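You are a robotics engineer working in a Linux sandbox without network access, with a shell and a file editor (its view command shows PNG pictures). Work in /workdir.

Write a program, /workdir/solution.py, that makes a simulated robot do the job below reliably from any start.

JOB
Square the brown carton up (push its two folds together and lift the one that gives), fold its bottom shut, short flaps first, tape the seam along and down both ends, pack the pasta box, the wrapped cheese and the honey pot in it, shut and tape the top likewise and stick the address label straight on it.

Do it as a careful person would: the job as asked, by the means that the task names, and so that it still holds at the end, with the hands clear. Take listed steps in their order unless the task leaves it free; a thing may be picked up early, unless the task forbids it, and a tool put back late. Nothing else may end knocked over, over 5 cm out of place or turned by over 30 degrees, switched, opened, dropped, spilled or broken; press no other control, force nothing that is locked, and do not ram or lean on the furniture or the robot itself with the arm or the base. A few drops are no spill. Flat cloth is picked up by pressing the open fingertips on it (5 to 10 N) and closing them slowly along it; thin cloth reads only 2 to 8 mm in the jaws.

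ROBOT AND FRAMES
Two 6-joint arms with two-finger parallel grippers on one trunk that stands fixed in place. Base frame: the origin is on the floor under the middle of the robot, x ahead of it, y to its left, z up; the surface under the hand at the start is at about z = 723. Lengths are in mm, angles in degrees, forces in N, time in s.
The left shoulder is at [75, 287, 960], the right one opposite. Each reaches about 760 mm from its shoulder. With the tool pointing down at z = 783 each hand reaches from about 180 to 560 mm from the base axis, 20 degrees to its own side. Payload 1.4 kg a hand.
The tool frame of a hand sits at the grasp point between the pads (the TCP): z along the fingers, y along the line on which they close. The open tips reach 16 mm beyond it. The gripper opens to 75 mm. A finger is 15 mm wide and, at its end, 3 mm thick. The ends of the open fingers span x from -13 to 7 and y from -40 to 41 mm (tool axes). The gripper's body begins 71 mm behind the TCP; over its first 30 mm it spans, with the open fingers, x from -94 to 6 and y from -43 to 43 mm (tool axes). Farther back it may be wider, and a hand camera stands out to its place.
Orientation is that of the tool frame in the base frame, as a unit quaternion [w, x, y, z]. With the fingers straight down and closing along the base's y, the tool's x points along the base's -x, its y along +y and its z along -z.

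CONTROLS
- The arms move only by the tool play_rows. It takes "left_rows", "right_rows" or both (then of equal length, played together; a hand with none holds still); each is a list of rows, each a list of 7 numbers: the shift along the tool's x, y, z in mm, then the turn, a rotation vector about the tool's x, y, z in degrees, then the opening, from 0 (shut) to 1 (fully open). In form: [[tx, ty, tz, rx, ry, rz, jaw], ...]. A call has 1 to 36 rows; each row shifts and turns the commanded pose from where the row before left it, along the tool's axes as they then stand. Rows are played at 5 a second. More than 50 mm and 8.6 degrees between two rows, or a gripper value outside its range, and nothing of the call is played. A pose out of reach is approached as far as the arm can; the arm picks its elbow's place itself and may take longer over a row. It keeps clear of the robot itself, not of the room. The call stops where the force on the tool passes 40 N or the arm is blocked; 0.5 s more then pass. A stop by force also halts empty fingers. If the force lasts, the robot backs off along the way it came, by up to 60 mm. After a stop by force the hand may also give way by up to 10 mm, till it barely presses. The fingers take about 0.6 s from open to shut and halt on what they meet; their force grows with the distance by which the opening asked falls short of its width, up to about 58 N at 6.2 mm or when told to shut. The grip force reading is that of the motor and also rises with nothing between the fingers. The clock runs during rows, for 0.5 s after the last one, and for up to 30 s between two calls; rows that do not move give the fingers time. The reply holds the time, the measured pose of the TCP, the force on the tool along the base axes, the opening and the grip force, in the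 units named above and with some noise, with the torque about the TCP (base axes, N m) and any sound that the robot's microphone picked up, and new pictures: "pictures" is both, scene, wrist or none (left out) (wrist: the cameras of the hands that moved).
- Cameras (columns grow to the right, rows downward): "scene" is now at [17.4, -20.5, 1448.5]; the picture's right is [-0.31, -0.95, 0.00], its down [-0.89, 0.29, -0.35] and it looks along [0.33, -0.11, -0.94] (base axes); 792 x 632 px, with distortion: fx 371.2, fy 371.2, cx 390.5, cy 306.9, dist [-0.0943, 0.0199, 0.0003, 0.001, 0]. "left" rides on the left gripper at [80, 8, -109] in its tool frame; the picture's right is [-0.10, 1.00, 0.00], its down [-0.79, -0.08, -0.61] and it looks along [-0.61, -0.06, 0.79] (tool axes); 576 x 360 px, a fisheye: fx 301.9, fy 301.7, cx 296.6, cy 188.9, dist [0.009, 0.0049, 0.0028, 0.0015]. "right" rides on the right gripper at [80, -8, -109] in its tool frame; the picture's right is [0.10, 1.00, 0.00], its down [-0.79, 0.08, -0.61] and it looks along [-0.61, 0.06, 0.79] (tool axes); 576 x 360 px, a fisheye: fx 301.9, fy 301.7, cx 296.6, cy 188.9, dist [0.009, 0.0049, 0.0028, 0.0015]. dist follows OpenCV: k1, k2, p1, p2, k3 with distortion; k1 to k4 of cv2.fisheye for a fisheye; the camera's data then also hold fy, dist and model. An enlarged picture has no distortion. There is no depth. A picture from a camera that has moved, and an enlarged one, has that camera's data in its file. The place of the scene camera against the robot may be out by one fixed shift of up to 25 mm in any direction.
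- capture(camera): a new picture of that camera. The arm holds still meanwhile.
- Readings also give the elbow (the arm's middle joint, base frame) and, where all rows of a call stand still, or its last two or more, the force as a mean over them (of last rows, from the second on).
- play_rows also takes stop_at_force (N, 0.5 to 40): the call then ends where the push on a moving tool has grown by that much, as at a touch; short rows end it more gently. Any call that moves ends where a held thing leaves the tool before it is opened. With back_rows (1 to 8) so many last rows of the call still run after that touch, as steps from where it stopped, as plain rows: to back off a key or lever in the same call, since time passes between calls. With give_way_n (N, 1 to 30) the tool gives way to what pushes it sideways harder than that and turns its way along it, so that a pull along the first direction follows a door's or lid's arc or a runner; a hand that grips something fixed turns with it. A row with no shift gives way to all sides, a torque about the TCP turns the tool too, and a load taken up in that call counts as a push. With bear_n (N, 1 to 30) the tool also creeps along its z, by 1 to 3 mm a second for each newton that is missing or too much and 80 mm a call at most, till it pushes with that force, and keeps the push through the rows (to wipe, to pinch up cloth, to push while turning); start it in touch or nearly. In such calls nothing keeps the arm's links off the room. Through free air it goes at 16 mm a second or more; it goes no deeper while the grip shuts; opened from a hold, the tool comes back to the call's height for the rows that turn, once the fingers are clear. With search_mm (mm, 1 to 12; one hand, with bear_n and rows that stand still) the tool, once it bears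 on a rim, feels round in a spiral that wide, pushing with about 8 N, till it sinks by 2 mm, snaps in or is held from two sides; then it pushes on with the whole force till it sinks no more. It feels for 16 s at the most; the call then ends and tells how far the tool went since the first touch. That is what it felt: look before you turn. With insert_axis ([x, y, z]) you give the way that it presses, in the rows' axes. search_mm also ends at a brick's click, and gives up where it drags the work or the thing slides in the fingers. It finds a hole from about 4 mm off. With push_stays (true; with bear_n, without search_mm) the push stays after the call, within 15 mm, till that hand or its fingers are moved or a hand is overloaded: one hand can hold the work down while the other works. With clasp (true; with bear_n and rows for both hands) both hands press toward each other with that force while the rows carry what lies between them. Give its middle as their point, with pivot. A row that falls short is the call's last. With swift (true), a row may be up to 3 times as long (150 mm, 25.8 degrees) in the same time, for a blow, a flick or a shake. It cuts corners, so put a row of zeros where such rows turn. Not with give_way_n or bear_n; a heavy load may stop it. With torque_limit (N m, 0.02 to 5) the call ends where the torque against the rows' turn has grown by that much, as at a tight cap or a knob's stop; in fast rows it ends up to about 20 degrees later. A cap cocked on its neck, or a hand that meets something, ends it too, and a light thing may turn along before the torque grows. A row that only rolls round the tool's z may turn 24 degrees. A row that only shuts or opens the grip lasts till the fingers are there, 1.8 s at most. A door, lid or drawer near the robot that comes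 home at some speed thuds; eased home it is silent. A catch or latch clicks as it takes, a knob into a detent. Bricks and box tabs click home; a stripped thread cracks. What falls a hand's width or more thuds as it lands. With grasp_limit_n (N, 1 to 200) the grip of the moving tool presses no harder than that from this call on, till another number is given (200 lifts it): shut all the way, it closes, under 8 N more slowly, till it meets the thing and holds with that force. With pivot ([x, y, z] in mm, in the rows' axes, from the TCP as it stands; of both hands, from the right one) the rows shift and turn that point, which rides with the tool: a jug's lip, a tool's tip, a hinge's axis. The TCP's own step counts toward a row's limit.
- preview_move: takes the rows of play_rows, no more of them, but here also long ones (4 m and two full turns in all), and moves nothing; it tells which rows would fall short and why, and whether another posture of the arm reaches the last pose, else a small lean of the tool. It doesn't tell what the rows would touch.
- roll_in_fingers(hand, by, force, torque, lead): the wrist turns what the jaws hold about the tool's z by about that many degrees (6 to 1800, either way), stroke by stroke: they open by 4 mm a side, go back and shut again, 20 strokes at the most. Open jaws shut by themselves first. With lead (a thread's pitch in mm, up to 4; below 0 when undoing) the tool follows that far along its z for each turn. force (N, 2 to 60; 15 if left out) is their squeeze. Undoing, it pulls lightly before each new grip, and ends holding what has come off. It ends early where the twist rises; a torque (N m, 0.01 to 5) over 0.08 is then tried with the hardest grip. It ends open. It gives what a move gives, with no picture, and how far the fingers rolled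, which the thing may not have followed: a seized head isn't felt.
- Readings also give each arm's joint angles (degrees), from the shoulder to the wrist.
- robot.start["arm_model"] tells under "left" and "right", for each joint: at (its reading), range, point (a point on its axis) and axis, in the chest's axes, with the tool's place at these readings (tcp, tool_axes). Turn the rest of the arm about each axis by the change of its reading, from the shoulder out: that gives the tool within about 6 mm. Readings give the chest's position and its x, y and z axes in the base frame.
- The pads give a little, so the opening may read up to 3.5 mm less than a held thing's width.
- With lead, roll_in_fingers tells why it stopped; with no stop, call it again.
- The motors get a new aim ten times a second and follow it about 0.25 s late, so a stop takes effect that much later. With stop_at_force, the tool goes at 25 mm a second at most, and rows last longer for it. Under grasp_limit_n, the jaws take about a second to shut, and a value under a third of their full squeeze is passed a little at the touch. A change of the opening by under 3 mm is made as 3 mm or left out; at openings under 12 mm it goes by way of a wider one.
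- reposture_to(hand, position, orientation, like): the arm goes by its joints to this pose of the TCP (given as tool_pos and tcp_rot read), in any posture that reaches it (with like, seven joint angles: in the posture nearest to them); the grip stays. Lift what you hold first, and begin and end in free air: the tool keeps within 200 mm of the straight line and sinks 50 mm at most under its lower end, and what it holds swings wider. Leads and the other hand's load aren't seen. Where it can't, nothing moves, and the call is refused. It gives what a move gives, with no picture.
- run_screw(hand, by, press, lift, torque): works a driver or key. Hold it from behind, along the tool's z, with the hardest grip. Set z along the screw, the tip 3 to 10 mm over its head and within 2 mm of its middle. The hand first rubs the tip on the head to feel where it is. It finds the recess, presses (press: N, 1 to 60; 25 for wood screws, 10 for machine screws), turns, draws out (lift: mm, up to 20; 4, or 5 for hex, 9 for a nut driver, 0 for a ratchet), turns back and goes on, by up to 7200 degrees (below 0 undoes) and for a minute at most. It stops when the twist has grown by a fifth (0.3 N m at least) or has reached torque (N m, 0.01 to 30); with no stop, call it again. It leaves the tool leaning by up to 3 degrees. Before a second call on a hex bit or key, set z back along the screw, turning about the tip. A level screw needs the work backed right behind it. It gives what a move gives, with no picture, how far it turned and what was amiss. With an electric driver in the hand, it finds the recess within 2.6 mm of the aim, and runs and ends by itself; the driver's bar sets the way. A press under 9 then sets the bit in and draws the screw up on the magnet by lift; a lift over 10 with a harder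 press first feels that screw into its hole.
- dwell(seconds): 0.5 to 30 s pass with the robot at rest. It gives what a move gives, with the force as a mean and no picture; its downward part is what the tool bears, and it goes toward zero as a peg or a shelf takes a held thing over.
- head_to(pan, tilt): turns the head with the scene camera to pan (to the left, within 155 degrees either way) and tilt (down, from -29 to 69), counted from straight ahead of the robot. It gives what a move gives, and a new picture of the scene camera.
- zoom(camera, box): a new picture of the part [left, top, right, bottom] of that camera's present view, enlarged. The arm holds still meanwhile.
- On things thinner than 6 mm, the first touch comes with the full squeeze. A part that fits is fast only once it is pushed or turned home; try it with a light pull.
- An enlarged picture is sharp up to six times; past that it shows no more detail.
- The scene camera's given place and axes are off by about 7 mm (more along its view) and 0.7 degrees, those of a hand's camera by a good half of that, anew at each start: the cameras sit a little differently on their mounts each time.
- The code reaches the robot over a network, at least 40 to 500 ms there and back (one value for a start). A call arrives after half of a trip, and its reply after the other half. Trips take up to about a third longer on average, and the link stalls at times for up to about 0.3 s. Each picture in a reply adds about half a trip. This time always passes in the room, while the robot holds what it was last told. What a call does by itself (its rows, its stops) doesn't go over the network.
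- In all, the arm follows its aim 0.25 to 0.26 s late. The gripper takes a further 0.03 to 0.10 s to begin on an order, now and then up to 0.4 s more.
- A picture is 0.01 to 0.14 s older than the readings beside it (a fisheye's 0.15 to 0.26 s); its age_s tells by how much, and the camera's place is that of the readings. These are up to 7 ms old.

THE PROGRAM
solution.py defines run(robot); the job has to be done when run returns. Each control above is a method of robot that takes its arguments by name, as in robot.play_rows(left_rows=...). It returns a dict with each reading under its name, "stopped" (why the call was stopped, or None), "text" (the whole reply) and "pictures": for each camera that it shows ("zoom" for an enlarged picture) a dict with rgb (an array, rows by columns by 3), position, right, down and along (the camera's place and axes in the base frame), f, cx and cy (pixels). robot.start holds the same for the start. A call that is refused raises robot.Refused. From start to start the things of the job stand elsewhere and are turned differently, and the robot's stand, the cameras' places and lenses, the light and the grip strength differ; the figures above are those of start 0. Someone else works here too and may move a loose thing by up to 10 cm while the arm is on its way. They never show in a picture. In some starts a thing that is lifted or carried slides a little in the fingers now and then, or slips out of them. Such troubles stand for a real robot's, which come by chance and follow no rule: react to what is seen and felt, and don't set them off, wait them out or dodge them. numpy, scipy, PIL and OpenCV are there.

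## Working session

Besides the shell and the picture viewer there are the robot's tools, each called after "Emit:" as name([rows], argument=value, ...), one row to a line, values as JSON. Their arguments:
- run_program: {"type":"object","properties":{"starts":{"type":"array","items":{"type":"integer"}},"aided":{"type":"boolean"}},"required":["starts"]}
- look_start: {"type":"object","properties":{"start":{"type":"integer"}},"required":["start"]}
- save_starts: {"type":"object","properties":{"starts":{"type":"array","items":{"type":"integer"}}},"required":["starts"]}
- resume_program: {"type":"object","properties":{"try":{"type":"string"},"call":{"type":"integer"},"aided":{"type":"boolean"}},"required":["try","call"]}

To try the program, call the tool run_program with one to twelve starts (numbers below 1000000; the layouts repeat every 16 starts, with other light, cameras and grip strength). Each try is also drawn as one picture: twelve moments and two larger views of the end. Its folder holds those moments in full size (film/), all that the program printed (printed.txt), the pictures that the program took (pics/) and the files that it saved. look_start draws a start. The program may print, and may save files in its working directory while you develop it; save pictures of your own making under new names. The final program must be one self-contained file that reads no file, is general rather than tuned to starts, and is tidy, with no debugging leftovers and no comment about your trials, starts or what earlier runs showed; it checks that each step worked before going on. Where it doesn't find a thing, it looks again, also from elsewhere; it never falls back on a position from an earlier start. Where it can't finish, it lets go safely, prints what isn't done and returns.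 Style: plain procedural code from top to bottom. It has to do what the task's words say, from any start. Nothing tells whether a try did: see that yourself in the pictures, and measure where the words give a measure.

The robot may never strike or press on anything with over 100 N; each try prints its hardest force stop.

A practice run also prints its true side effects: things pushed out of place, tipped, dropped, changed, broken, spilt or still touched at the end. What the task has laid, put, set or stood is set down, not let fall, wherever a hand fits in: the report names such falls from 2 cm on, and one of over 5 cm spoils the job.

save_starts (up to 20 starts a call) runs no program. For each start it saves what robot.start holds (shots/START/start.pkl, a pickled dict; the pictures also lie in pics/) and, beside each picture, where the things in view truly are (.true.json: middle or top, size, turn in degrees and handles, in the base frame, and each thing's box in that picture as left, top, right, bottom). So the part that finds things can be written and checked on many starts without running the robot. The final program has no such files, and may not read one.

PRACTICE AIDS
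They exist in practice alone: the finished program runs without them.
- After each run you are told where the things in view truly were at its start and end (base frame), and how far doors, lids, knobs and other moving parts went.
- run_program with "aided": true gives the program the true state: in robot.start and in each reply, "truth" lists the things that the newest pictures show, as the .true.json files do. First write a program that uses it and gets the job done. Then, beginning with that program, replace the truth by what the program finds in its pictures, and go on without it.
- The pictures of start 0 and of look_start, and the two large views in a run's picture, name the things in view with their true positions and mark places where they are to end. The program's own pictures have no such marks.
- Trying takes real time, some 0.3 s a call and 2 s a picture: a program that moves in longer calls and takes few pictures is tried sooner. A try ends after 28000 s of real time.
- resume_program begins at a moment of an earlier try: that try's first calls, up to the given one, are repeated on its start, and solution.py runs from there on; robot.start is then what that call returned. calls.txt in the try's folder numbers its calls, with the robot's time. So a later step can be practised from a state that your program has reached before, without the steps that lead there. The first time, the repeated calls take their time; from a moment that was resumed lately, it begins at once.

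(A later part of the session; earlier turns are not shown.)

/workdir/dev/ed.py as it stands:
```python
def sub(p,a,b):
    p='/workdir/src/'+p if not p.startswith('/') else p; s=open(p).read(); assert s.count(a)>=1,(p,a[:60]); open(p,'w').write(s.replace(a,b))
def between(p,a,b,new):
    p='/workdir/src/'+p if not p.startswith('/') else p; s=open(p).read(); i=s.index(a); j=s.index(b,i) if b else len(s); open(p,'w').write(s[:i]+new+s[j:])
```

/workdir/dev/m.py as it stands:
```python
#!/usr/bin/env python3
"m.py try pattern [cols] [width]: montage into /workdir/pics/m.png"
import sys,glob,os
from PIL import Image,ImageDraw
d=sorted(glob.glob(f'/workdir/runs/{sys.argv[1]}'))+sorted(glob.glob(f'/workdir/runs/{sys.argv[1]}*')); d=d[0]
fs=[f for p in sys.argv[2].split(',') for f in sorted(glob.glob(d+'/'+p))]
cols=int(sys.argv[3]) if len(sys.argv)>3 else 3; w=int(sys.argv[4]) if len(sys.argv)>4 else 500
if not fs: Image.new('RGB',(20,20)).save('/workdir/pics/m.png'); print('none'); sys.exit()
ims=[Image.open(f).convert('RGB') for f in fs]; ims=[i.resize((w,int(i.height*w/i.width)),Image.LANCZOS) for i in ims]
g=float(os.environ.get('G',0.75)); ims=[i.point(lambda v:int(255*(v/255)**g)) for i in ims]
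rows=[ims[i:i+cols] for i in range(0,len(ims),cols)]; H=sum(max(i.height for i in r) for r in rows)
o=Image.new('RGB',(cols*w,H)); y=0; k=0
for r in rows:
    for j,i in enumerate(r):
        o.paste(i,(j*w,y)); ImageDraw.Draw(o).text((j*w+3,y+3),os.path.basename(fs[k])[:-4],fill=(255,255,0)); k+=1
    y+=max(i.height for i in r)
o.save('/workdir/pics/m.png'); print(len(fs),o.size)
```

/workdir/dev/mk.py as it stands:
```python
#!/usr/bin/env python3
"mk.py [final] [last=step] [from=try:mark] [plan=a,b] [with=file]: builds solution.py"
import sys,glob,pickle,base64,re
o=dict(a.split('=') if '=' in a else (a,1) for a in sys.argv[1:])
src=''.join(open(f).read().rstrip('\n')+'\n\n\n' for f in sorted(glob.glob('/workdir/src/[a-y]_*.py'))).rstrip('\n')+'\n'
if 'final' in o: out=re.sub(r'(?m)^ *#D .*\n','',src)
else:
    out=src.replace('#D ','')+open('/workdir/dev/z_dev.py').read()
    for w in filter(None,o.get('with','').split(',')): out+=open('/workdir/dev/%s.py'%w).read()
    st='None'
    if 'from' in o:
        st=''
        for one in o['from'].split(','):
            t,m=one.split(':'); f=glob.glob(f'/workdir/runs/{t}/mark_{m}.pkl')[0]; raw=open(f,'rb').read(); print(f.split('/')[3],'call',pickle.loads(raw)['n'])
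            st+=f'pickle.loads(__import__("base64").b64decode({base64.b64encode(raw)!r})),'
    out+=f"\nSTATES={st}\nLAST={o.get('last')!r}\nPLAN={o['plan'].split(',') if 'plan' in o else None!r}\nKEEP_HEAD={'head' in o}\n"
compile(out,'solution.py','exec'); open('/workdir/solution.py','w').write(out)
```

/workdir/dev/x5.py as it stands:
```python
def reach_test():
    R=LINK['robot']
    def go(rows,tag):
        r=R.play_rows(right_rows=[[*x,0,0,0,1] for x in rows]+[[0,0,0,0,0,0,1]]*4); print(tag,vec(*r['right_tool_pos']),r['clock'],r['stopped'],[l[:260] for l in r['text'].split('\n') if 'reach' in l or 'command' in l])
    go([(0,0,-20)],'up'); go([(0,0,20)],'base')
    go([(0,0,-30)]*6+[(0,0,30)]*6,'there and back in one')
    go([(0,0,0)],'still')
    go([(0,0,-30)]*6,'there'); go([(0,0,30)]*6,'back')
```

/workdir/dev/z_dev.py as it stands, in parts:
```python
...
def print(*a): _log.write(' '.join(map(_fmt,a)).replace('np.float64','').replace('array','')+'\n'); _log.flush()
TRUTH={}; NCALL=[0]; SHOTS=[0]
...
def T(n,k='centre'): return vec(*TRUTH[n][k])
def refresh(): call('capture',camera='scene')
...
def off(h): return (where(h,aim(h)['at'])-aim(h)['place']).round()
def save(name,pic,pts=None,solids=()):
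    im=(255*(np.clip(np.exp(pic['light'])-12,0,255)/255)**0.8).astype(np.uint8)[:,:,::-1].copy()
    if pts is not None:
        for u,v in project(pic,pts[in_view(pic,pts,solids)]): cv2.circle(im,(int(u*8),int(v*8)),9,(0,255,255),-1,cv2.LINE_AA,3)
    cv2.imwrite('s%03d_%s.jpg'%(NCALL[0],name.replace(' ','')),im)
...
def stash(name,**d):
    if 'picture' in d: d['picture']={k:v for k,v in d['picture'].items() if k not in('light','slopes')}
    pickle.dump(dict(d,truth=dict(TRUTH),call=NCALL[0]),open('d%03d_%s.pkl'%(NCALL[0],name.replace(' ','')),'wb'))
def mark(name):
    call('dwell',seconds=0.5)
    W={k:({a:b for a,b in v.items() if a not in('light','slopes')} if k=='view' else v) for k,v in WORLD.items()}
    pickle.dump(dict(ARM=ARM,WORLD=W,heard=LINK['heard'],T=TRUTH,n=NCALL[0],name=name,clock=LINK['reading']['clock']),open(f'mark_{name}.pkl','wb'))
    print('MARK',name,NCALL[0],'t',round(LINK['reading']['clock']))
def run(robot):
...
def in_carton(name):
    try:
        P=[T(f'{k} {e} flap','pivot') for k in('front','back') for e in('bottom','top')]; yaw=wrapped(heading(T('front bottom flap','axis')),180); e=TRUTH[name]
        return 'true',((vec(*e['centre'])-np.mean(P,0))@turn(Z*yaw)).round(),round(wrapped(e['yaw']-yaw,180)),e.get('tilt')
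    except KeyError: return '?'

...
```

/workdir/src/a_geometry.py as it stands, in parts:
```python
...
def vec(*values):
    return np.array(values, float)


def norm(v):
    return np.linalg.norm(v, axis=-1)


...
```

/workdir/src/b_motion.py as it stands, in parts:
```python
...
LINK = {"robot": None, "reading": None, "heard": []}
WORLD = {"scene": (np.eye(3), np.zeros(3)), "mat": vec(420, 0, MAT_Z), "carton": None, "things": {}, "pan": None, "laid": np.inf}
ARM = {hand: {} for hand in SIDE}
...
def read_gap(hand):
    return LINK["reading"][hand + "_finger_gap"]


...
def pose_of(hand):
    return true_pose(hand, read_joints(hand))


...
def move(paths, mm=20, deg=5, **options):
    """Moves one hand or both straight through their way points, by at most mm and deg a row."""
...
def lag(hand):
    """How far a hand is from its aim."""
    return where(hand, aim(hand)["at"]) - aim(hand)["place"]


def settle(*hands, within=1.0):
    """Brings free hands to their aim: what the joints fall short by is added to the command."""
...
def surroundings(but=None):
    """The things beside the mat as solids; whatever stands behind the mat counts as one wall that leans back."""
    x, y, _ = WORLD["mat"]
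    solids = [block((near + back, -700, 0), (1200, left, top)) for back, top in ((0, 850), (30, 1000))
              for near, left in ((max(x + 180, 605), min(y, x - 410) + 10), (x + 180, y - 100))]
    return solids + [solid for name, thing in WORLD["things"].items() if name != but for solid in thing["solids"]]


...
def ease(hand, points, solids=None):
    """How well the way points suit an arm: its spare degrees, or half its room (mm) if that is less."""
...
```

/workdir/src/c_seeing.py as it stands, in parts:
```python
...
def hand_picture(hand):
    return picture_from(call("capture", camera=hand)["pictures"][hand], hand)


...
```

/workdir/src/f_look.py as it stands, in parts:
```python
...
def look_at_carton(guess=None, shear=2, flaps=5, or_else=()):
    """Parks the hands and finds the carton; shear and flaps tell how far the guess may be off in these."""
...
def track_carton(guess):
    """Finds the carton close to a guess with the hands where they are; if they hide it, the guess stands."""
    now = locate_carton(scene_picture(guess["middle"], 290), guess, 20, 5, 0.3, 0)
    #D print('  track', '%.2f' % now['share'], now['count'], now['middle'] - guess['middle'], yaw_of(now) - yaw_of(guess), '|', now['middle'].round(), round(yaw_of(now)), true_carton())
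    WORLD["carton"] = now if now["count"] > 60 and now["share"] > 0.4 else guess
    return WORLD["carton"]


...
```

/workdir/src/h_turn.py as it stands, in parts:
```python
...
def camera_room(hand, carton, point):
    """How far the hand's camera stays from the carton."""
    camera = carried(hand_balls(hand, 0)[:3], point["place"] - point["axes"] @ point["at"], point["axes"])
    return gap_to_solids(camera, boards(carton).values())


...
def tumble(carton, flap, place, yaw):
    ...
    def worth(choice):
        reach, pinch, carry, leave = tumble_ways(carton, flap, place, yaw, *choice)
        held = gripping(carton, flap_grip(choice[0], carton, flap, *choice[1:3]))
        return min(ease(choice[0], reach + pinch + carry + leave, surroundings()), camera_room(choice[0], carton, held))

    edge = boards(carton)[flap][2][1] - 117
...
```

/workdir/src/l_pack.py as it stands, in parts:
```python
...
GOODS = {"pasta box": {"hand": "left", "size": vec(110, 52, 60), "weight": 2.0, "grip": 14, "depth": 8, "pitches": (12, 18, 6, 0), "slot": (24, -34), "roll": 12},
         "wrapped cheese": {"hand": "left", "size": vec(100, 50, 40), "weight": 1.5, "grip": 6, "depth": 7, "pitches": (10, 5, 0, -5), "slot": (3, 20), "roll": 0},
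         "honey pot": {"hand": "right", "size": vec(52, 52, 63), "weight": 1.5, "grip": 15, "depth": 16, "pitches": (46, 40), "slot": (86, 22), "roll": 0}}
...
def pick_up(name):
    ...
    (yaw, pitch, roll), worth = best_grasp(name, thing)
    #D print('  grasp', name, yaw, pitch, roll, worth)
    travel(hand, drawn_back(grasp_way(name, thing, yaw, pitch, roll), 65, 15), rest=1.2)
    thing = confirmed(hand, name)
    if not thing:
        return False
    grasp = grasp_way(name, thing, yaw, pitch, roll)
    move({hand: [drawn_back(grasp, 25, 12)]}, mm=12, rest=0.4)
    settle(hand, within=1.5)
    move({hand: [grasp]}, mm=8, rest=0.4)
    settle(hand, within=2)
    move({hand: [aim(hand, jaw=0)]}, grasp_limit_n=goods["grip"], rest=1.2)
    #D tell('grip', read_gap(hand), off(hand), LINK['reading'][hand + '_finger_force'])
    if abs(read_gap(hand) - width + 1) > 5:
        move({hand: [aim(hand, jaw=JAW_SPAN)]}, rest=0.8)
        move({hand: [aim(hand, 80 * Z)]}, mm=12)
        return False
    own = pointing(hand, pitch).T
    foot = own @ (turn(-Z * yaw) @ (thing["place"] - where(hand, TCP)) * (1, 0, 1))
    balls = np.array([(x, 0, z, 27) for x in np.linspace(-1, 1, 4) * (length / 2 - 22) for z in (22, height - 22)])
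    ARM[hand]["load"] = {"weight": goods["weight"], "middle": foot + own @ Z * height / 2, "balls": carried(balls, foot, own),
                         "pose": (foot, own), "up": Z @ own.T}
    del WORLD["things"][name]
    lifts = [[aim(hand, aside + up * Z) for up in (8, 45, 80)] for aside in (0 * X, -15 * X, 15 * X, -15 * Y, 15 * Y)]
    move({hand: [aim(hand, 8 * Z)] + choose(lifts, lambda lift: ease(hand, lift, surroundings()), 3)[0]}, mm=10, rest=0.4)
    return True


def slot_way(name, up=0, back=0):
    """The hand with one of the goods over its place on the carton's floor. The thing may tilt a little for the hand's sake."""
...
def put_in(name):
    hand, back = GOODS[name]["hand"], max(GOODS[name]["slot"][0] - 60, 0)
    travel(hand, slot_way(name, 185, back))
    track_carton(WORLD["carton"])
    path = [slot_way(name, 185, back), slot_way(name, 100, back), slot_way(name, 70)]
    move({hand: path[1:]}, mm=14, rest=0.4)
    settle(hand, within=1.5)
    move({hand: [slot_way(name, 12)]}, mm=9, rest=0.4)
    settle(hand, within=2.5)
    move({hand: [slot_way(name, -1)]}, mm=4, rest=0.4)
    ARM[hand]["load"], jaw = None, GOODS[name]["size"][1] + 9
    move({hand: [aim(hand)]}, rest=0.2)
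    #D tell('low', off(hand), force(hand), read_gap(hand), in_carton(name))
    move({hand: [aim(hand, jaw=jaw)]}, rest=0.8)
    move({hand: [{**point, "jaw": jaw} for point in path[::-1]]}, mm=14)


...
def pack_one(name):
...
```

```bash
cd /workdir && ls runs/099_start5/ | head -50; grep -n "" runs/099_start5/log.txt | sed -n '/MARK turn_over/,$p' | cut -c1-220
```

```text
calls.txt
d215_carton.pkl
d306_carton.pkl
d325_carton.pkl
d343_carton.pkl
d355_carton.pkl
d381_carton.pkl
d413_carton.pkl
d443_carton.pkl
d460_carton.pkl
d473_carton.pkl
d487_carton.pkl
film
film.png
log.txt
mark_pack.pkl
mark_tape_bottom.pkl
mark_turn_over.pkl
pics
printed.txt
s204_tapegun.jpg
s209_inhand.jpg
s212_inhand.jpg
s215_carton.jpg
s224_inhand.jpg
s266_inhand.jpg
s306_carton.jpg
s307_tape.jpg
s325_carton.jpg
s335_pinch.jpg
s343_carton.jpg
s355_carton.jpg
s359_pastabox.jpg
s381_carton.jpg
s383_in.jpg
s393_wrappedcheese.jpg
s413_carton.jpg
s415_in.jpg
s419_honeypot.jpg
s443_carton.jpg
s445_in.jpg
s460_carton.jpg
s473_carton.jpg
s487_carton.jpg
s489_fail.jpg
solution.py
57:MARK turn_over 344 t 781
58:  still 0.76 103 [-0.   0.3  0. ]
59:  spread #350 [-2. -1. -1.] [-7.  5.  0.] | [405.  34. 776.] yaw 13 wall 88 B 99 100 90 90 T 1 -1 -52 -48
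60:  carton #355 [406.  28. 776.] yaw 12 sh -3 [ -2.   1. -28. -30.] 0.78 0.78 | [405.  34. 776.] yaw 13 wall 88 B 99 100 90 90 T 1 -1 -29 -27
61:  saw pasta b 1 [390. 381.] -60 err [ 4. -5.] -0 0.78 0.97 112
62:  grasp pasta box -60.0 12 0 27.6
63:  saw pasta b 0 [389. 379.] -60 err [ 3. -7.] -0 0.91 0.57 87
64:     shift [-1.1 -2.   0. ]
65:  grip #365 51.1 [-1.  0. -2.] 12.5 | [405.  34. 776.] yaw 13 wall 88 B 99 100 90 90 T 1 -1 -29 -27
66:  track 0.76 143 [-0.2 -0.   0. ] -0.0 | [405.  28. 776.] 12 [405.  34. 776.] yaw 13
67:  low #377 [0. 0. 1.] [-1.  0.  5.] 51.1 ('true', ([ 26., -27.,  -8.]), 0, 12) | [405.  34. 776.] yaw 13 wall 88 B 98 92 90 90 T 1 -1 -29 -27
68:  carton #381 [406.  28. 776.] yaw 12 sh -3 [ -3.   1. -28. -30.] 0.77 0.77 | [405.  34. 776.] yaw 13 wall 88 B 98 91 90 90 T 1 -1 -29 -27
69:  inside pasta box [ 19.  -31.3 -43. ] 3.3 0.66 0.67 112 ('true', ([ 24., -31., -14.]), 3, 4)
70:  pushed #387 [ 4. -4.  6.] ('true', ([ 21., -54., -14.]), 0, 4) | [405.  33. 776.] yaw 13 wall 88 B 98 91 90 90 T 1 -1 -29 -27
71:  saw wrapped 1 [284. 313.] -73 err [ 3. -3.] -1 0.66 0.89 82
72:  grasp wrapped cheese -72.6 10 0 28.4
73:  saw wrapped 0 [283. 310.] -73 err [ 2. -6.] -1 0.65 0.86 82
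74:     shift [-1.3 -3.5  0. ]
75:  grip #399 50.1 [-0.  1.  0.] 5.6 | [405.  33. 776.] yaw 13 wall 88 B 98 91 90 90 T 1 -1 -29 -27
76:  track 0.77 142 [-0.1 -0.2  0. ] -0.1 | [405.  28. 776.] 12 [405.  33. 776.] yaw 13
77:  low #409 [-1.  0. -1.] [-6.  4.  2.] 50.1 ('true', ([  5.,  21., -24.]), -1, 1) | [405.  33. 776.] yaw 13 wall 88 B 91 90 90 90 T 1 -1 -29 -27
78:  carton #413 [405.  28. 776.] yaw 12 sh -3 [ -3.   0. -28. -30.] 0.76 0.76 | [405.  33. 776.] yaw 13 wall 88 B 90 90 90 90 T -0 -1 -29 -27
79:  inside wrapped cheese [  4.5  20.8 -43. ] -0.5 0.62 0.74 82 ('true', ([  5.,  21., -26.]), -1, 0)
80:  saw honey p 1 [ 277. -487.] 0 err [-3. -6.] -0 0.59 0.63 52
81:  grasp honey pot 0 46 0 9.0
82:  saw honey p 0 [ 278. -486.] 0 err [-2. -5.] -0 0.65 0.24 50
83:     shift [1.1 0.7 0. ]
84:  grip #425 51.7 [-0. -0. -0.] 15.5 | [405.  33. 776.] yaw 13 wall 88 B 90 90 90 90 T -0 -1 -29 -27
85:  track 0.76 128 [-0.2  0.   0. ] 0.0 | [405.  28. 776.] 12 [405.  33. 776.] yaw 13
86:  low #439 [-10.   0.  -7.] [0. 0. 5.] 51.0 ('true', ([67., 24., -8.]), 60, 50) | [405.  33. 776.] yaw 13 wall 88 B 90 90 90 90 T -0 -1 -29 -27
87:  carton #443 [406.  28. 776.] yaw 12 sh -3 [ -3.   0. -28. -30.] 0.77 0.77 | [405.  34. 776.] yaw 13 wall 88 B 90 90 90 90 T -0 -1 -29 -27
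88:  inside honey pot [ 76.3  28.3 -43. ] -12.0 0.36 0.73 51 ('true', ([ 87.,  27., -20.]), -88, 90)
89:MARK pack 446 t 1007
90:  still 0.80 109 [0.3 0.3 0. ]
91:    fold 6.0 (([2., 0., 1.]), 6)
92:    fold 38.0 (([-4., -4., -2.]), 33)
93:    fold 70.0 (([-6., -5., -3.]), 68)
94:    fold 102.0 (([-15.,  -7.,  -2.]), 106)
95:    fold 134.0 (([ 2.,  0., -0.]), 131)
96:    fold 158.0 (([24., 14.,  4.]), 133)
97:  fold #456 {'right': 1} 158 | [405.  34. 776.] yaw 13 wall 88 B 90 90 90 90 T 129 -1 -29 -27
98:  carton #460 [405.  28. 776.] yaw 12 sh -3 [ -3.  72. -28. -30.] 0.81 0.81 | [405.  33. 776.] yaw 13 wall 88 B 90 90 90 90 T 78 -1 -29 -27
99:  still 0.80 136 [-0.2  0.2  0. ]
100:    fold 78.0 (([ -8., -10.,  -6.]), 80)
101:    fold 110.0 (([-18., -12.,  -5.]), 123)
102:    fold 134.0 (([ 1., -2., -0.]), 132)
103:    fold 158.0 (([21., 11.,  3.]), 136)
104:  fold #469 {'right': 1} 158 | [405.  33. 776.] yaw 13 wall 88 B 90 90 90 90 T 129 -1 -29 -27
105:  carton #473 [405.  28. 776.] yaw 12 sh -3 [ -3.  72. -28. -30.] 0.82 0.82 | [405.  33. 776.] yaw 13 wall 88 B 90 90 90 90 T 78 -1 -29 -27
106:  still 0.80 134 [-0.2  0.2  0. ]
107:    fold 78.0 (([-10., -10.,  -5.]), 79)
108:    fold 110.0 (([-18., -11.,  -4.]), 122)
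109:    fold 134.0 (([ 0., -0., -0.]), 132)
110:    fold 158.0 (([20., 12.,  3.]), 136)
111:  fold #483 {'right': 1} 158 | [405.  33. 776.] yaw 13 wall 88 B 90 90 90 90 T 129 -1 -29 -27
112:  carton #487 [405.  28. 776.] yaw 12 sh -3 [ -3.  72. -28. -30.] 0.81 0.81 | [405.  33. 776.] yaw 13 wall 88 B 90 90 90 90 T 78 -1 -29 -27
113:FAILED fold_top 487 the near flap does not stay down
114:  fail #488 | [405.  33. 776.] yaw 13 wall 88 B 90 90 90 90 T 78 -1 -29 -27
```

```bash
cd /workdir && grep -n "" runs/098_start9/log.txt | sed -n '/MARK turn_over/,/MARK fold_top/p' | cut -c1-220; ls -la --time-style=full-iso runs | tail -14
```

```text
90:MARK turn_over 347 t 795
91:  still 0.76 105 [0.  0.2 0. ]
92:  spread #354 [-1. -5. -2.] [-9.  7.  2.] | [426.  34. 776.] yaw 16 wall 88 B 98 96 90 90 T 1 -1 -52 -46
93:  carton #359 [420.  31. 776.] yaw 16 sh -2 [ -2.   1. -28. -27.] 0.79 0.79 | [426.  34. 776.] yaw 16 wall 88 B 97 96 90 90 T 1 -1 -29 -25
94:  saw pasta b 1 [530. 457.] 21 err [-4. -4.] -0 0.71 0.74 111
95:  grasp pasta box 20.6 12 0 9.7
96:  saw pasta b 0 [531. 458.] 20 err [-3. -3.] -1 0.78 0.46 86
97:     shift [1.4 1.2 0. ]
98:  grip #373 51.1 [ 2.  0. -0.] 13.7 | [426.  34. 776.] yaw 16 wall 88 B 97 96 90 90 T 1 -1 -29 -25
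99:  track 0.77 140 [-0.  -0.2  0. ] -0.0 | [420.  31. 776.] 15 [426.  34. 776.] yaw 16
100:  low #387 [ 1.  1. -1.] [-6.  4.  2.] 51.1 ('true', ([ 26., -27., -10.]), 0, 12) | [426.  34. 776.] yaw 16 wall 88 B 96 91 90 90 T 1 -1 -29 -25
101:  carton #391 [420.  31. 776.] yaw 16 sh -2 [ -2.   1. -28. -27.] 0.78 0.78 | [426.  34. 776.] yaw 16 wall 88 B 96 91 90 90 T 1 -1 -29 -25
102:  inside pasta box [ 22.  -27.8 -43. ] 2.2 0.71 0.69 112 ('true', ([ 23., -27., -16.]), 2, 4)
103:  pushed #397 [ 7. -3.  6.] ('true', ([ 24., -54., -16.]), 0, 4) | [426.  34. 776.] yaw 16 wall 88 B 96 91 90 90 T 1 -1 -29 -25
104:  saw wrapped 1 [388. 467.] 20 err [-4. -2.] 0 0.62 0.85 82
105:  grasp wrapped cheese 20.1 10 0 50.6
106:  saw wrapped 0 [388. 465.] 21 err [-4. -4.] 1 0.59 0.80 82
107:     shift [-0.3 -1.5  0. ]
108:  grip #409 49.9 [ 2. -0.  0.] 5.3 | [426.  34. 776.] yaw 16 wall 88 B 96 90 90 90 T 1 -1 -29 -25
109:  track 0.78 135 [ 0.  -0.4  0. ] -0.0 | [420.  30. 776.] 15 [426.  34. 776.] yaw 16
110:  low #421 [2. 1. 1.] [ 5. -3.  5.] 49.9 ('true', ([  4.,  20., -26.]), 0, 0) | [426.  34. 776.] yaw 16 wall 88 B 90 90 90 90 T 1 -1 -29 -25
111:  carton #425 [420.  30. 776.] yaw 15 sh -2 [ -2.   1. -28. -27.] 0.79 0.79 | [426.  34. 776.] yaw 16 wall 88 B 90 90 90 90 T 1 -1 -29 -25
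112:  inside wrapped cheese [  2.4  19.7 -43. ] 0.1 0.61 0.72 82 ('true', ([  4.,  20., -26.]), 0, 0)
113:  saw honey p 1 [ 380. -398.] 0 err [-7. -6.] -0 0.59 0.61 52
114:  grasp honey pot -15 46 0 5.5
115:  saw honey p 0 [ 396. -415.] 0 err [ 14. -95.] -0 0.21 0.01 52
116:     shift [ 16.4 -17.1   0. ]
117:  saw honey p 1 [ 375. -325.] 0 err [-7. -5.] -0 0.54 0.66 52
118:  grasp honey pot -30 46 0 10.0
119:  saw honey p 0 [ 378. -324.] 0 err [-4. -4.] -0 0.64 0.27 50
120:     shift [2.5 0.9 0. ]
121:  grip #444 51.6 [1. 0. 2.] 11.5 | [426.  34. 776.] yaw 16 wall 88 B 90 90 90 90 T 1 -1 -29 -25
122:  track 0.81 123 [ 0.  -0.1  0. ] -0.1 | [420.  30. 776.] 15 [426.  34. 776.] yaw 16
123:  low #455 [-1. -1. -2.] [-1. -1.  3.] 51.1 ('true', ([ 84.,  19., -14.]), 44, 1) | [426.  34. 776.] yaw 16 wall 88 B 90 90 90 90 T 1 -1 -29 -25
124:  carton #459 [420.  30. 776.] yaw 15 sh -2 [ -2.   1. -28. -27.] 0.79 0.79 | [426.  34. 776.] yaw 16 wall 88 B 90 90 90 90 T 1 -1 -29 -25
125:  inside honey pot [ 81.8  18.3 -43. ] -15.5 0.50 0.68 52 ('true', ([ 84.,  19., -14.]), 44, 0)
126:MARK pack 462 t 1049
127:  still 0.82 110 [0.1 0.1 0. ]
128:    fold 6.0 (([2., 2., 1.]), 6)
129:    fold 38.0 (([-5., -4., -0.]), 32)
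130:    fold 70.0 (([-7., -5.,  0.]), 65)
131:    fold 102.0 (([-14.,  -7.,   1.]), 103)
132:    fold 134.0 (([-6., -3.,  2.]), 136)
133:    fold 158.0 (([-3., -4.,  3.]), 159)
134:  fold #474 {'right': 1} 158 | [426.  34. 776.] yaw 16 wall 88 B 90 90 90 90 T 156 -1 -29 -25
135:  carton #478 [420.  30. 776.] yaw 16 sh -2 [ -2.  94. -29. -27.] 0.81 0.81 | [426.  34. 776.] yaw 16 wall 88 B 90 90 90 90 T 96 -1 -29 -25
136:  still 0.82 159 [-0.1  0.1  0. ]
137:    fold 8.0 (([ 7., -1.,  3.]), 1)
138:    fold 40.0 (([-0., -3.,  3.]), 37)
139:    fold 72.0 (([10.,  3.,  5.]), 61)
140:    fold 96.0 (([15.,  5.,  7.]), 85)
141:  fold #491 {'right': 0} 96 | [426.  34. 776.] yaw 16 wall 88 B 90 90 90 90 T 96 83 -29 -25
142:    fold -22.0 (([ 1.,  0., -1.]), -24)
143:    fold 10.0 (([-3.,  5., -2.]), 4)
144:    fold 42.0 (([-6.,  9., -6.]), 36)
145:    fold 66.0 (([-8., 10., -8.]), 67)
146:    fold 90.0 (([-7.,  7., -5.]), 93)
147:  fold #498 {'left': 2} 90 | [426.  34. 776.] yaw 16 wall 88 B 90 90 90 90 T 96 90 90 -25
148:  still 0.71 165 [ 0.5 -0.   0. ]
149:    fold -22.0 (([ 4., -0., -4.]), -26)
150:    fold 10.0 (([ 2., -8., -5.]), 1)
151:    fold 42.0 (([  5., -12.,  -7.]), 34)
152:    fold 66.0 (([  4., -11.,  -8.]), 67)
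153:    fold 90.0 (([ 3., -6., -5.]), 93)
154:  fold #510 {'right': 3} 90 | [426.  34. 776.] yaw 16 wall 88 B 90 90 90 90 T 96 90 90 90
155:  carton #516 [420.  32. 776.] yaw 16 sh -1 [89. 94. 56. 52.] 0.74 0.74 | [426.  34. 776.] yaw 16 wall 88 B 90 90 90 90 T 96 89 53 53
156:MARK fold_top 517 t 1206
drwxr-xr-x   4 agent agent 4096 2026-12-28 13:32:09.646223749 +0000 089_start12
drwxr-xr-x   4 agent agent 4096 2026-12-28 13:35:22.750230806 +0000 090_start12
drwxr-xr-x   4 agent agent 4096 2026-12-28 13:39:39.998240209 +0000 091_start12
drwxr-xr-x   4 agent agent 4096 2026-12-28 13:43:33.330248737 +0000 092_start12
drwxr-xr-x   4 agent agent 4096 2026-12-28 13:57:05.342278415 +0000 093_start12
drwxr-xr-x   4 agent agent 4096 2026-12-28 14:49:04.886392432 +0000 094_start0
drwxr-xr-x   4 agent agent 4096 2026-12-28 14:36:33.130364956 +0000 094_start3
drwxr-xr-x   4 agent agent 4096 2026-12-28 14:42:38.006378292 +0000 094_start5
drwxr-xr-x   4 agent agent 4096 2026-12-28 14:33:30.186358269 +0000 094_start9
drwxr-xr-x   3 agent agent 4096 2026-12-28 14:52:00.030398833 +0000 095_start9
drwxr-xr-x   3 agent agent 4096 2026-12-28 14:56:51.634409491 +0000 096_start9
drwxr-xr-x   3 agent agent 4096 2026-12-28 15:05:49.282429142 +0000 097_start5
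drwxr-xr-x   4 agent agent 4096 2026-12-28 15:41:35.514507585 +0000 098_start9
drwxr-xr-x   4 agent agent 4096 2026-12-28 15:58:41.466545083 +0000 099_start5
```

```bash
cd /workdir && ls runs/099_start5/pics | tail -30 | tr '\n' ' '; sed -n '415,446p' runs/099_start5/calls.txt | cut -c1-150; python3 dev/m.py 099_start5 "s415_in.jpg,s419_honeypot.jpg,s445_in.jpg" 3 520
```

```text
482_zoom.json 482_zoom.png 483_zoom.json 483_zoom.png 484_zoom.json 484_zoom.png 487_zoom.json 487_zoom.png 495_scene.json 495_scene.png 499_zoom.json 499_zoom.png 501_zoom.json 501_zoom.png 508_scene.json 508_scene.png 512_zoom.json 512_zoom.png 514_zoom.json 514_zoom.png 522_scene.json 522_scene.png 526_zoom.json 526_zoom.png 527_scene.json 527_scene.png 528_zoom.json 528_zoom.png 529_scene.json 529_scene.png 415 947.9 s zoom
416 948.1 s zoom
417 948.5 s zoom
418 953.0 s play_rows
419 953.0 s capture
420 953.3 s capture
421 955.2 s play_rows
422 956.6 s play_rows
423 958.6 s play_rows
424 962.2 s play_rows
425 962.3 s capture
426 965.4 s play_rows
427 973.3 s play_rows
428 975.7 s play_rows
429 975.8 s zoom
430 979.3 s play_rows
431 980.8 s play_rows
432 983.2 s play_rows
433 984.6 s play_rows
434 986.0 s play_rows
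435 987.4 s play_rows
436 988.8 s play_rows
437 990.6 s play_rows
438 991.6 s play_rows
439 991.8 s capture
440 994.5 s play_rows
441 998.3 s play_rows
442 1003.7 s play_rows
443 1003.8 s zoom
444 1005.6 s zoom
445 1006.0 s zoom
446 1007.2 s dwell
3 (1560, 414)
```

View /workdir/pics/m.png

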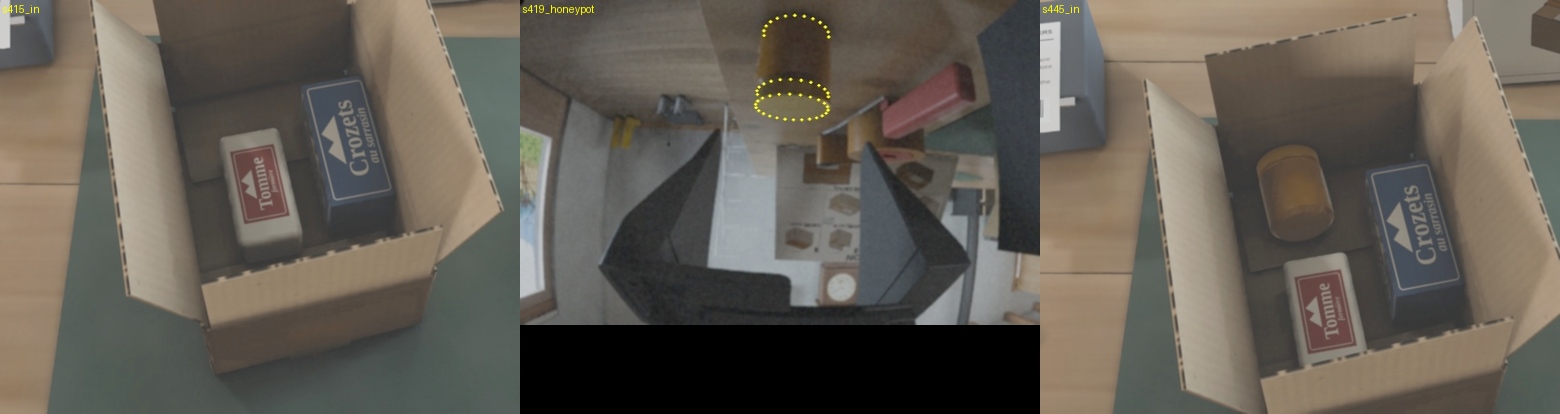

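```bash
cd /workdir && ls runs/099_start5/pics | grep png | awk -F_ '$1>=440 && $1<=484' | tr '\n' ' '; echo; ls runs/098_start9/pics | grep png | awk -F_ '$1>=470 && $1<=510' | tr '\n' ' '
```

```text
441_zoom.png 448_scene.png 452_zoom.png 453_zoom.png 454_zoom.png 455_zoom.png 456_zoom.png 458_right.png 459_scene.png 464_scene.png 468_zoom.png 478_scene.png 482_zoom.png 483_zoom.png 484_zoom.png 
470_zoom.png 471_zoom.png 473_right.png 474_scene.png 480_scene.png 483_zoom.png 491_scene.png 495_zoom.png 496_zoom.png 497_zoom.png 500_zoom.png 510_scene.png 
```

```bash
cd /workdir && python3 dev/m.py 099_start5 "pics/464_scene.png,pics/468_zoom.png,pics/478_scene.png" 3 620
```

```text
3 (1860, 494)
```

View /workdir/pics/m.png

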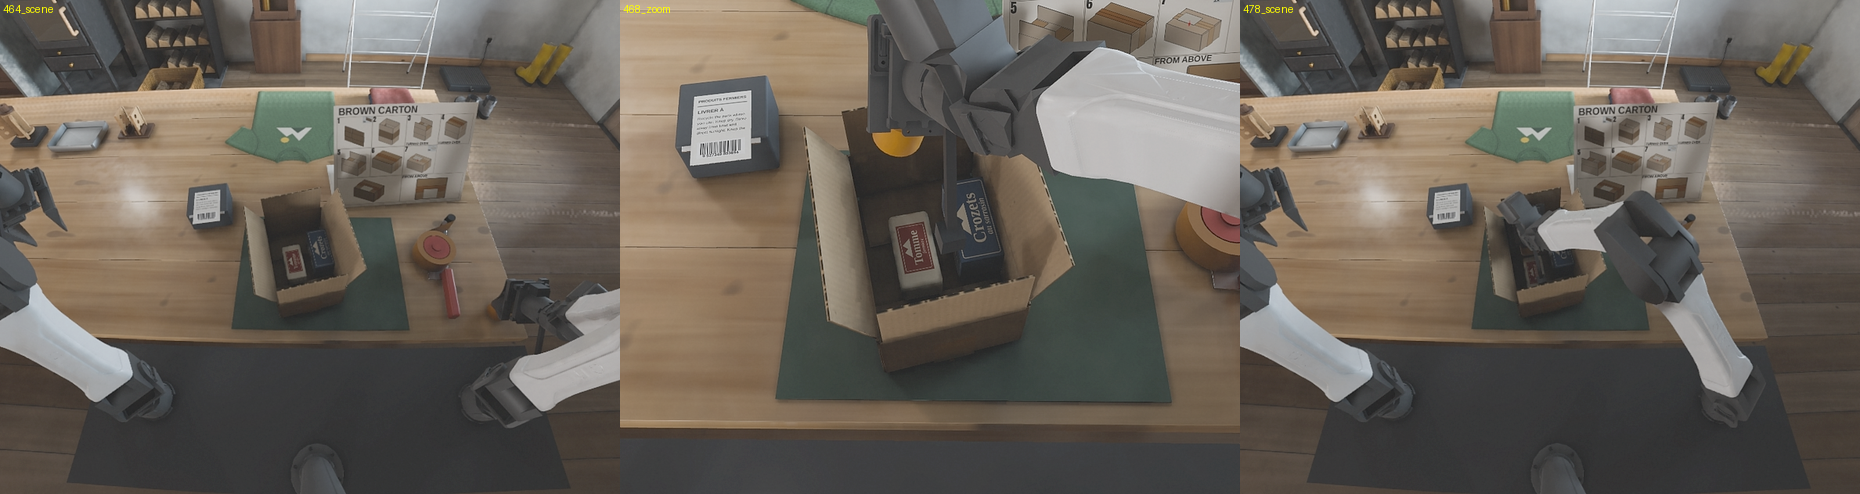

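```bash
cd /workdir && for d in runs/094_start* runs/098_start9 runs/099_start5; do echo $d $(ls -l --time-style=+%H:%M:%S $d | awk 'NR>1{print $6}' | sort | sed -n '1p;$p' | tr '\n' ' ') $(wc -l < $d/calls.txt); done; cat runs/099_start5/pics/468_zoom.json | head -c 600; ls runs/099_start5/pics | grep -c true
```

```text
runs/094_start0 00:00:00 14:49:04 459
runs/094_start3 00:00:00 14:36:33 218
runs/094_start5 00:00:00 14:42:37 312
runs/094_start9 00:00:00 14:33:30 130
runs/098_start9 00:00:00 15:41:35 675
runs/099_start5 00:00:00 15:58:41 490
{"position": [40.4, -0.1, 1463.7], "right": [-0.0009, -1.0, 0.0], "down": [-0.8485, 0.0008, -0.5293], "along": [0.5293, -0.0005, -0.8485], "f": 836.2, "cx": 409.2, "cy": 257.2, "age_s": 0.037}0
```

```bash
cd /workdir && python3 - <<'E'
exec(open('dev/ed.py').read())
sub('l_pack.py','''    track_carton(WORLD["carton"])
    path = [slot_way''','''    track_carton(WORLD["carton"])
    #D held(name, 'aloft')
    path = [slot_way''')
sub('l_pack.py','''    settle(hand, within=1.5)
    move({hand: [slot_way(name, 12)]}, mm=9, rest=0.4)
''','''    settle(hand, within=1.5)
    #D held(name, 'over')
    move({hand: [slot_way(name, 12)]}, mm=9, rest=0.4)
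    #D held(name, 'near')
''')
sub('l_pack.py','''[0]}, mm=10, rest=0.4)
    return True''','''[0]}, mm=10, rest=0.4)
    #D held(name, 'lifted')
    return True''')
open('dev/z_dev.py','a').write('''def held(name,tag):
    if not TRUTH: return
    h=GOODS[name]['hand']; pic=hand_picture(h); refresh(); e=TRUTH[name]; p,R=pose_of(h); L=ARM[h]['load']
    save(tag,pic); stash(tag+name[:3],picture=pic,rgb=(np.exp(pic['light'])-12).clip(0,255).astype(np.uint8),load=L,pose=(p,R))
    print('  held',tag,'#%d'%NCALL[0],'in hand',(R.T@(vec(*e['centre'])-p)).round(),'model',L['middle'].round(),'tilt',e.get('tilt'),off(h),read_gap(h),in_carton(name))
''')
open('dev/x5.py','w').write('''
def x_pot():
    WORLD["things"].pop("pasta box"); WORLD["things"].pop("wrapped cheese")
    look_at_carton({**WORLD["carton"], "upper": vec(0,0,-30,-30)}, flaps=(4,4,15,15))
    pack_one("honey pot")
''')
E
python3 dev/mk.py from=099_start5:turn_over plan=x_pot with=x5
```

```text
099_start5 call 344
```

Emit:
resume_program(try="099_start5", call=415, aided=true)

```text
start 5: the program ran to its end; ended at 1010 s after 42 calls; force stops 1, the hardest at 47 N; side effects: wrapped cheese was let fall 2 cm into its place; picture: runs/100_start5/film.png
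truly, at the start (base frame, mm): brown carton middle [347.0, 25.0, 725.0], turned -69.0 degrees; pasta box middle [386.0, 386.0, 750.0], turned -60.0 degrees; brown carton inside top [306.0, 9.0, 806.0], turned -69.0 degrees; wrapped cheese middle [281.0, 316.0, 740.0], turned -72.0 degrees; honey pot middle [280.0, -481.0, 751.0], turned 53.0 degrees; address label middle [569.0, 312.0, 795.0], turned -81.0 degrees; brown carton front bottom flap middle [262.0, -8.0, 725.0], turned to 0.0 degrees (shut 90.0, open 0.0); brown carton left bottom flap middle [251.0, 30.0, 731.0], turned to 0.0 degrees (shut 90.0, open 0.0); brown carton back bottom flap middle [321.0, -157.0, 734.0], turned to 0.0 degrees (shut 90.0, open 0.0); brown carton left top flap middle [414.0, 94.0, 731.0], turned to 0.0 degrees (shut 90.0, open 0.0); brown carton left wall middle [333.0, 62.0, 731.0], turned to 2.0 degrees (shut 90.0, open 0.0); brown carton back wall middle [406.0, -124.0, 734.0], turned to 178.0 degrees (shut 90.0, open 0.0); brown carton front top flap middle [432.0, 58.0, 725.0], turned to 0.0 degrees (shut 90.0, open 0.0); brown carton back top flap middle [491.0, -90.0, 734.0], turned to 0.0 degrees (shut 90.0, open 0.0); label feeder middle [595.0, 316.0, 757.0], turned -81.0 degrees; red tape gun middle [411.0, -343.0, 749.0], turned -4.0 degrees
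truly, at the end (base frame, mm): brown carton middle [550.0, 193.0, 773.0], turned -100.0 degrees; pasta box middle [442.0, -12.0, 753.0], turned 15.0 degrees; brown carton inside top [501.0, 169.0, 848.0], turned -100.0 degrees; wrapped cheese middle [380.0, 39.0, 773.0], turned 8.0 degrees; honey pot middle [411.0, -29.0, 814.0], turned 65.0 degrees; address label middle [569.0, 312.0, 795.0], turned -81.0 degrees; red tape gun middle [430.0, -349.0, 749.0], turned -3.0 degrees; brown carton left wall middle [564.0, 267.0, 895.0], turned to 87.6 degrees (shut 90.0, open 0.0); brown carton back bottom flap middle [466.0, 148.0, 890.0], turned to 53.5 degrees (shut 90.0, open 0.0); brown carton front bottom flap middle [474.0, 193.0, 802.0], turned to 52.7 degrees (shut 90.0, open 0.0)
truly, parts that move: brown carton front bottom flap turns from 90 (shut) to 0 (open) degrees: 0 at the start, 0 to 92.5 on the way, 52.7 at the end; brown carton left bottom flap turns from 90 (shut) to 0 (open) degrees: 0 at the start, 0 to 123.2 on the way, 99.2 at the end; brown carton back bottom flap turns from 90 (shut) to 0 (open) degrees: 0 at the start, 0 to 91 on the way, 53.5 at the end; brown carton left top flap turns from 90 (shut) to 0 (open) degrees: 0 at the start, 0 to 0 on the way, 0 at the end; brown carton left wall turns from 90 (shut) to 0 (open) degrees: 2 at the start, 2 to 90.1 on the way, 87.6 at the end; brown carton back wall turns from 90 (shut) to 0 (open) degrees: 178 at the start, 89.9 to 178 on the way, 92.4 at the end; brown carton front top flap turns from 90 (shut) to 0 (open) degrees: 0 at the start, -1.5 to 10.6 on the way, 1 at the end; brown carton back top flap turns from 90 (shut) to 0 (open) degrees: 0 at the start, -0.1 to 25 on the way, 22.7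 at the end
```

```bash
cd /workdir; cut -c1-200 runs/100_start5/log.txt
```

```text
FROM turn_over 344
  carton #345 [313. -62. 776.] yaw -0 sh 0 [-14.  -3. -26. -31.] 0.20 0.43 | [449.  99. 836.] yaw 80 wall 88 B 99 100 53 54 T 1 -1 1 0
  saw honey p 1 [ 277. -487.] 0 err [-3. -6.] -0 0.59 0.65 52
  grasp honey pot 0 46 0 9.0
  saw honey p 0 [ 278. -487.] 0 err [-2. -6.] -0 0.66 0.23 50
     shift [0.9 0.6 0. ]
  grip #356 51.7 [-1. -0.  0.] 14.9 | [449.  99. 836.] yaw 80 wall 88 B 99 100 53 54 T 1 -1 1 0
  held lifted #359 in hand [ 8.  6. 13.] model [11.  0. 11.] tilt 0 [-2. -1. -1.] 51.7 ('true', ([-602.,   66.,   -5.]), -28, 0)
  track 0.39 130 [-0.1  0.1  0. ] 0.0 | [313. -62. 776.] 0 [490. 139. 860.] yaw 80
  held aloft #364 in hand [13.  5. 10.] model [11.  0. 11.] tilt 16 [3. 1. 0.] 51.7 ('true', ([-199.,   85.,   98.]), -28, 16)
  held over #368 in hand [12.  6. 10.] model [11.  0. 11.] tilt 0 [ 1.  1. -1.] 51.7 ('true', ([-214.,  110.,  -12.]), -28, 0)
  held near #371 in hand [6. 8. 1.] model [11.  0. 11.] tilt 0 [31.  8. 26.] 51.5 ('true', ([-202.,   88.,  -34.]), -33, 0)
  low #378 [19. 10. 15.] [-2. -6. 30.] 52.3 ('true', ([-201.,   92.,  -34.]), -35, 1) | [544. 158. 846.] yaw 80 wall 88 B 99 100 53 54 T 1 1 1 23
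  carton #382 [313. -62. 776.] yaw -0 sh 0 [-14.  -3. -25. -31.] 0.43 0.43 | [544. 158. 846.] yaw 80 wall 88 B 99 100 53 54 T 1 1 1 23
  inside honey pot [123.8  23.6 -43. ] 0.3 0.52 0.98 36 ('true', ([-207.,   99.,  -32.]), -15, 0)
MARK x_pot 385 t 1007
END
```

```bash
cd /workdir && python3 dev/m.py 100_start5 "s*lifted.jpg,s*aloft.jpg,s*over.jpg" 3 576
```

```text
3 (1728, 360)
```

View /workdir/pics/m.png

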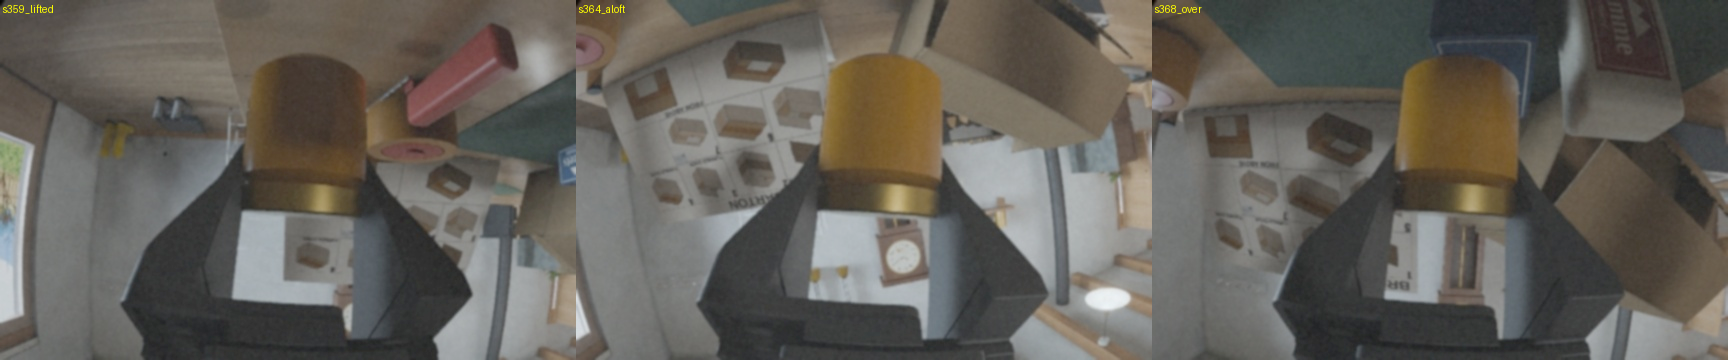

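```bash
cd /workdir && python3 - <<'E'
exec(open('dev/ed.py').read())
sub('l_pack.py','"slot": (3, 20)','"slot": (-2, 20)')
sub('l_pack.py','''    settle(hand, within=2.5)
    move({hand: [slot_way(name, -1)]}''','''    if norm(lag(hand)) < 6:
        settle(hand, within=2.5)
    move({hand: [slot_way(name, -1)]}''')
sub('h_turn.py','''        return min(ease(choice[0], reach + pinch + carry + leave, surroundings()), camera_room(choice[0], carton, held))
''','''        wedging = max(choice[2] + choice[3] - 85, 0) / 2
        return min(ease(choice[0], reach + pinch + carry + leave, surroundings()), camera_room(choice[0], carton, held), 8) - wedging
''')
sub('/workdir/dev/z_dev.py',"print('MARK',name,NCALL[0],'t',round(LINK['reading']['clock']))","print('MARK',name,NCALL[0],'t',round(LINK['reading']['clock']),time.strftime('%H:%M'))")
E
python3 dev/mk.py
```

```text
(no output)
```

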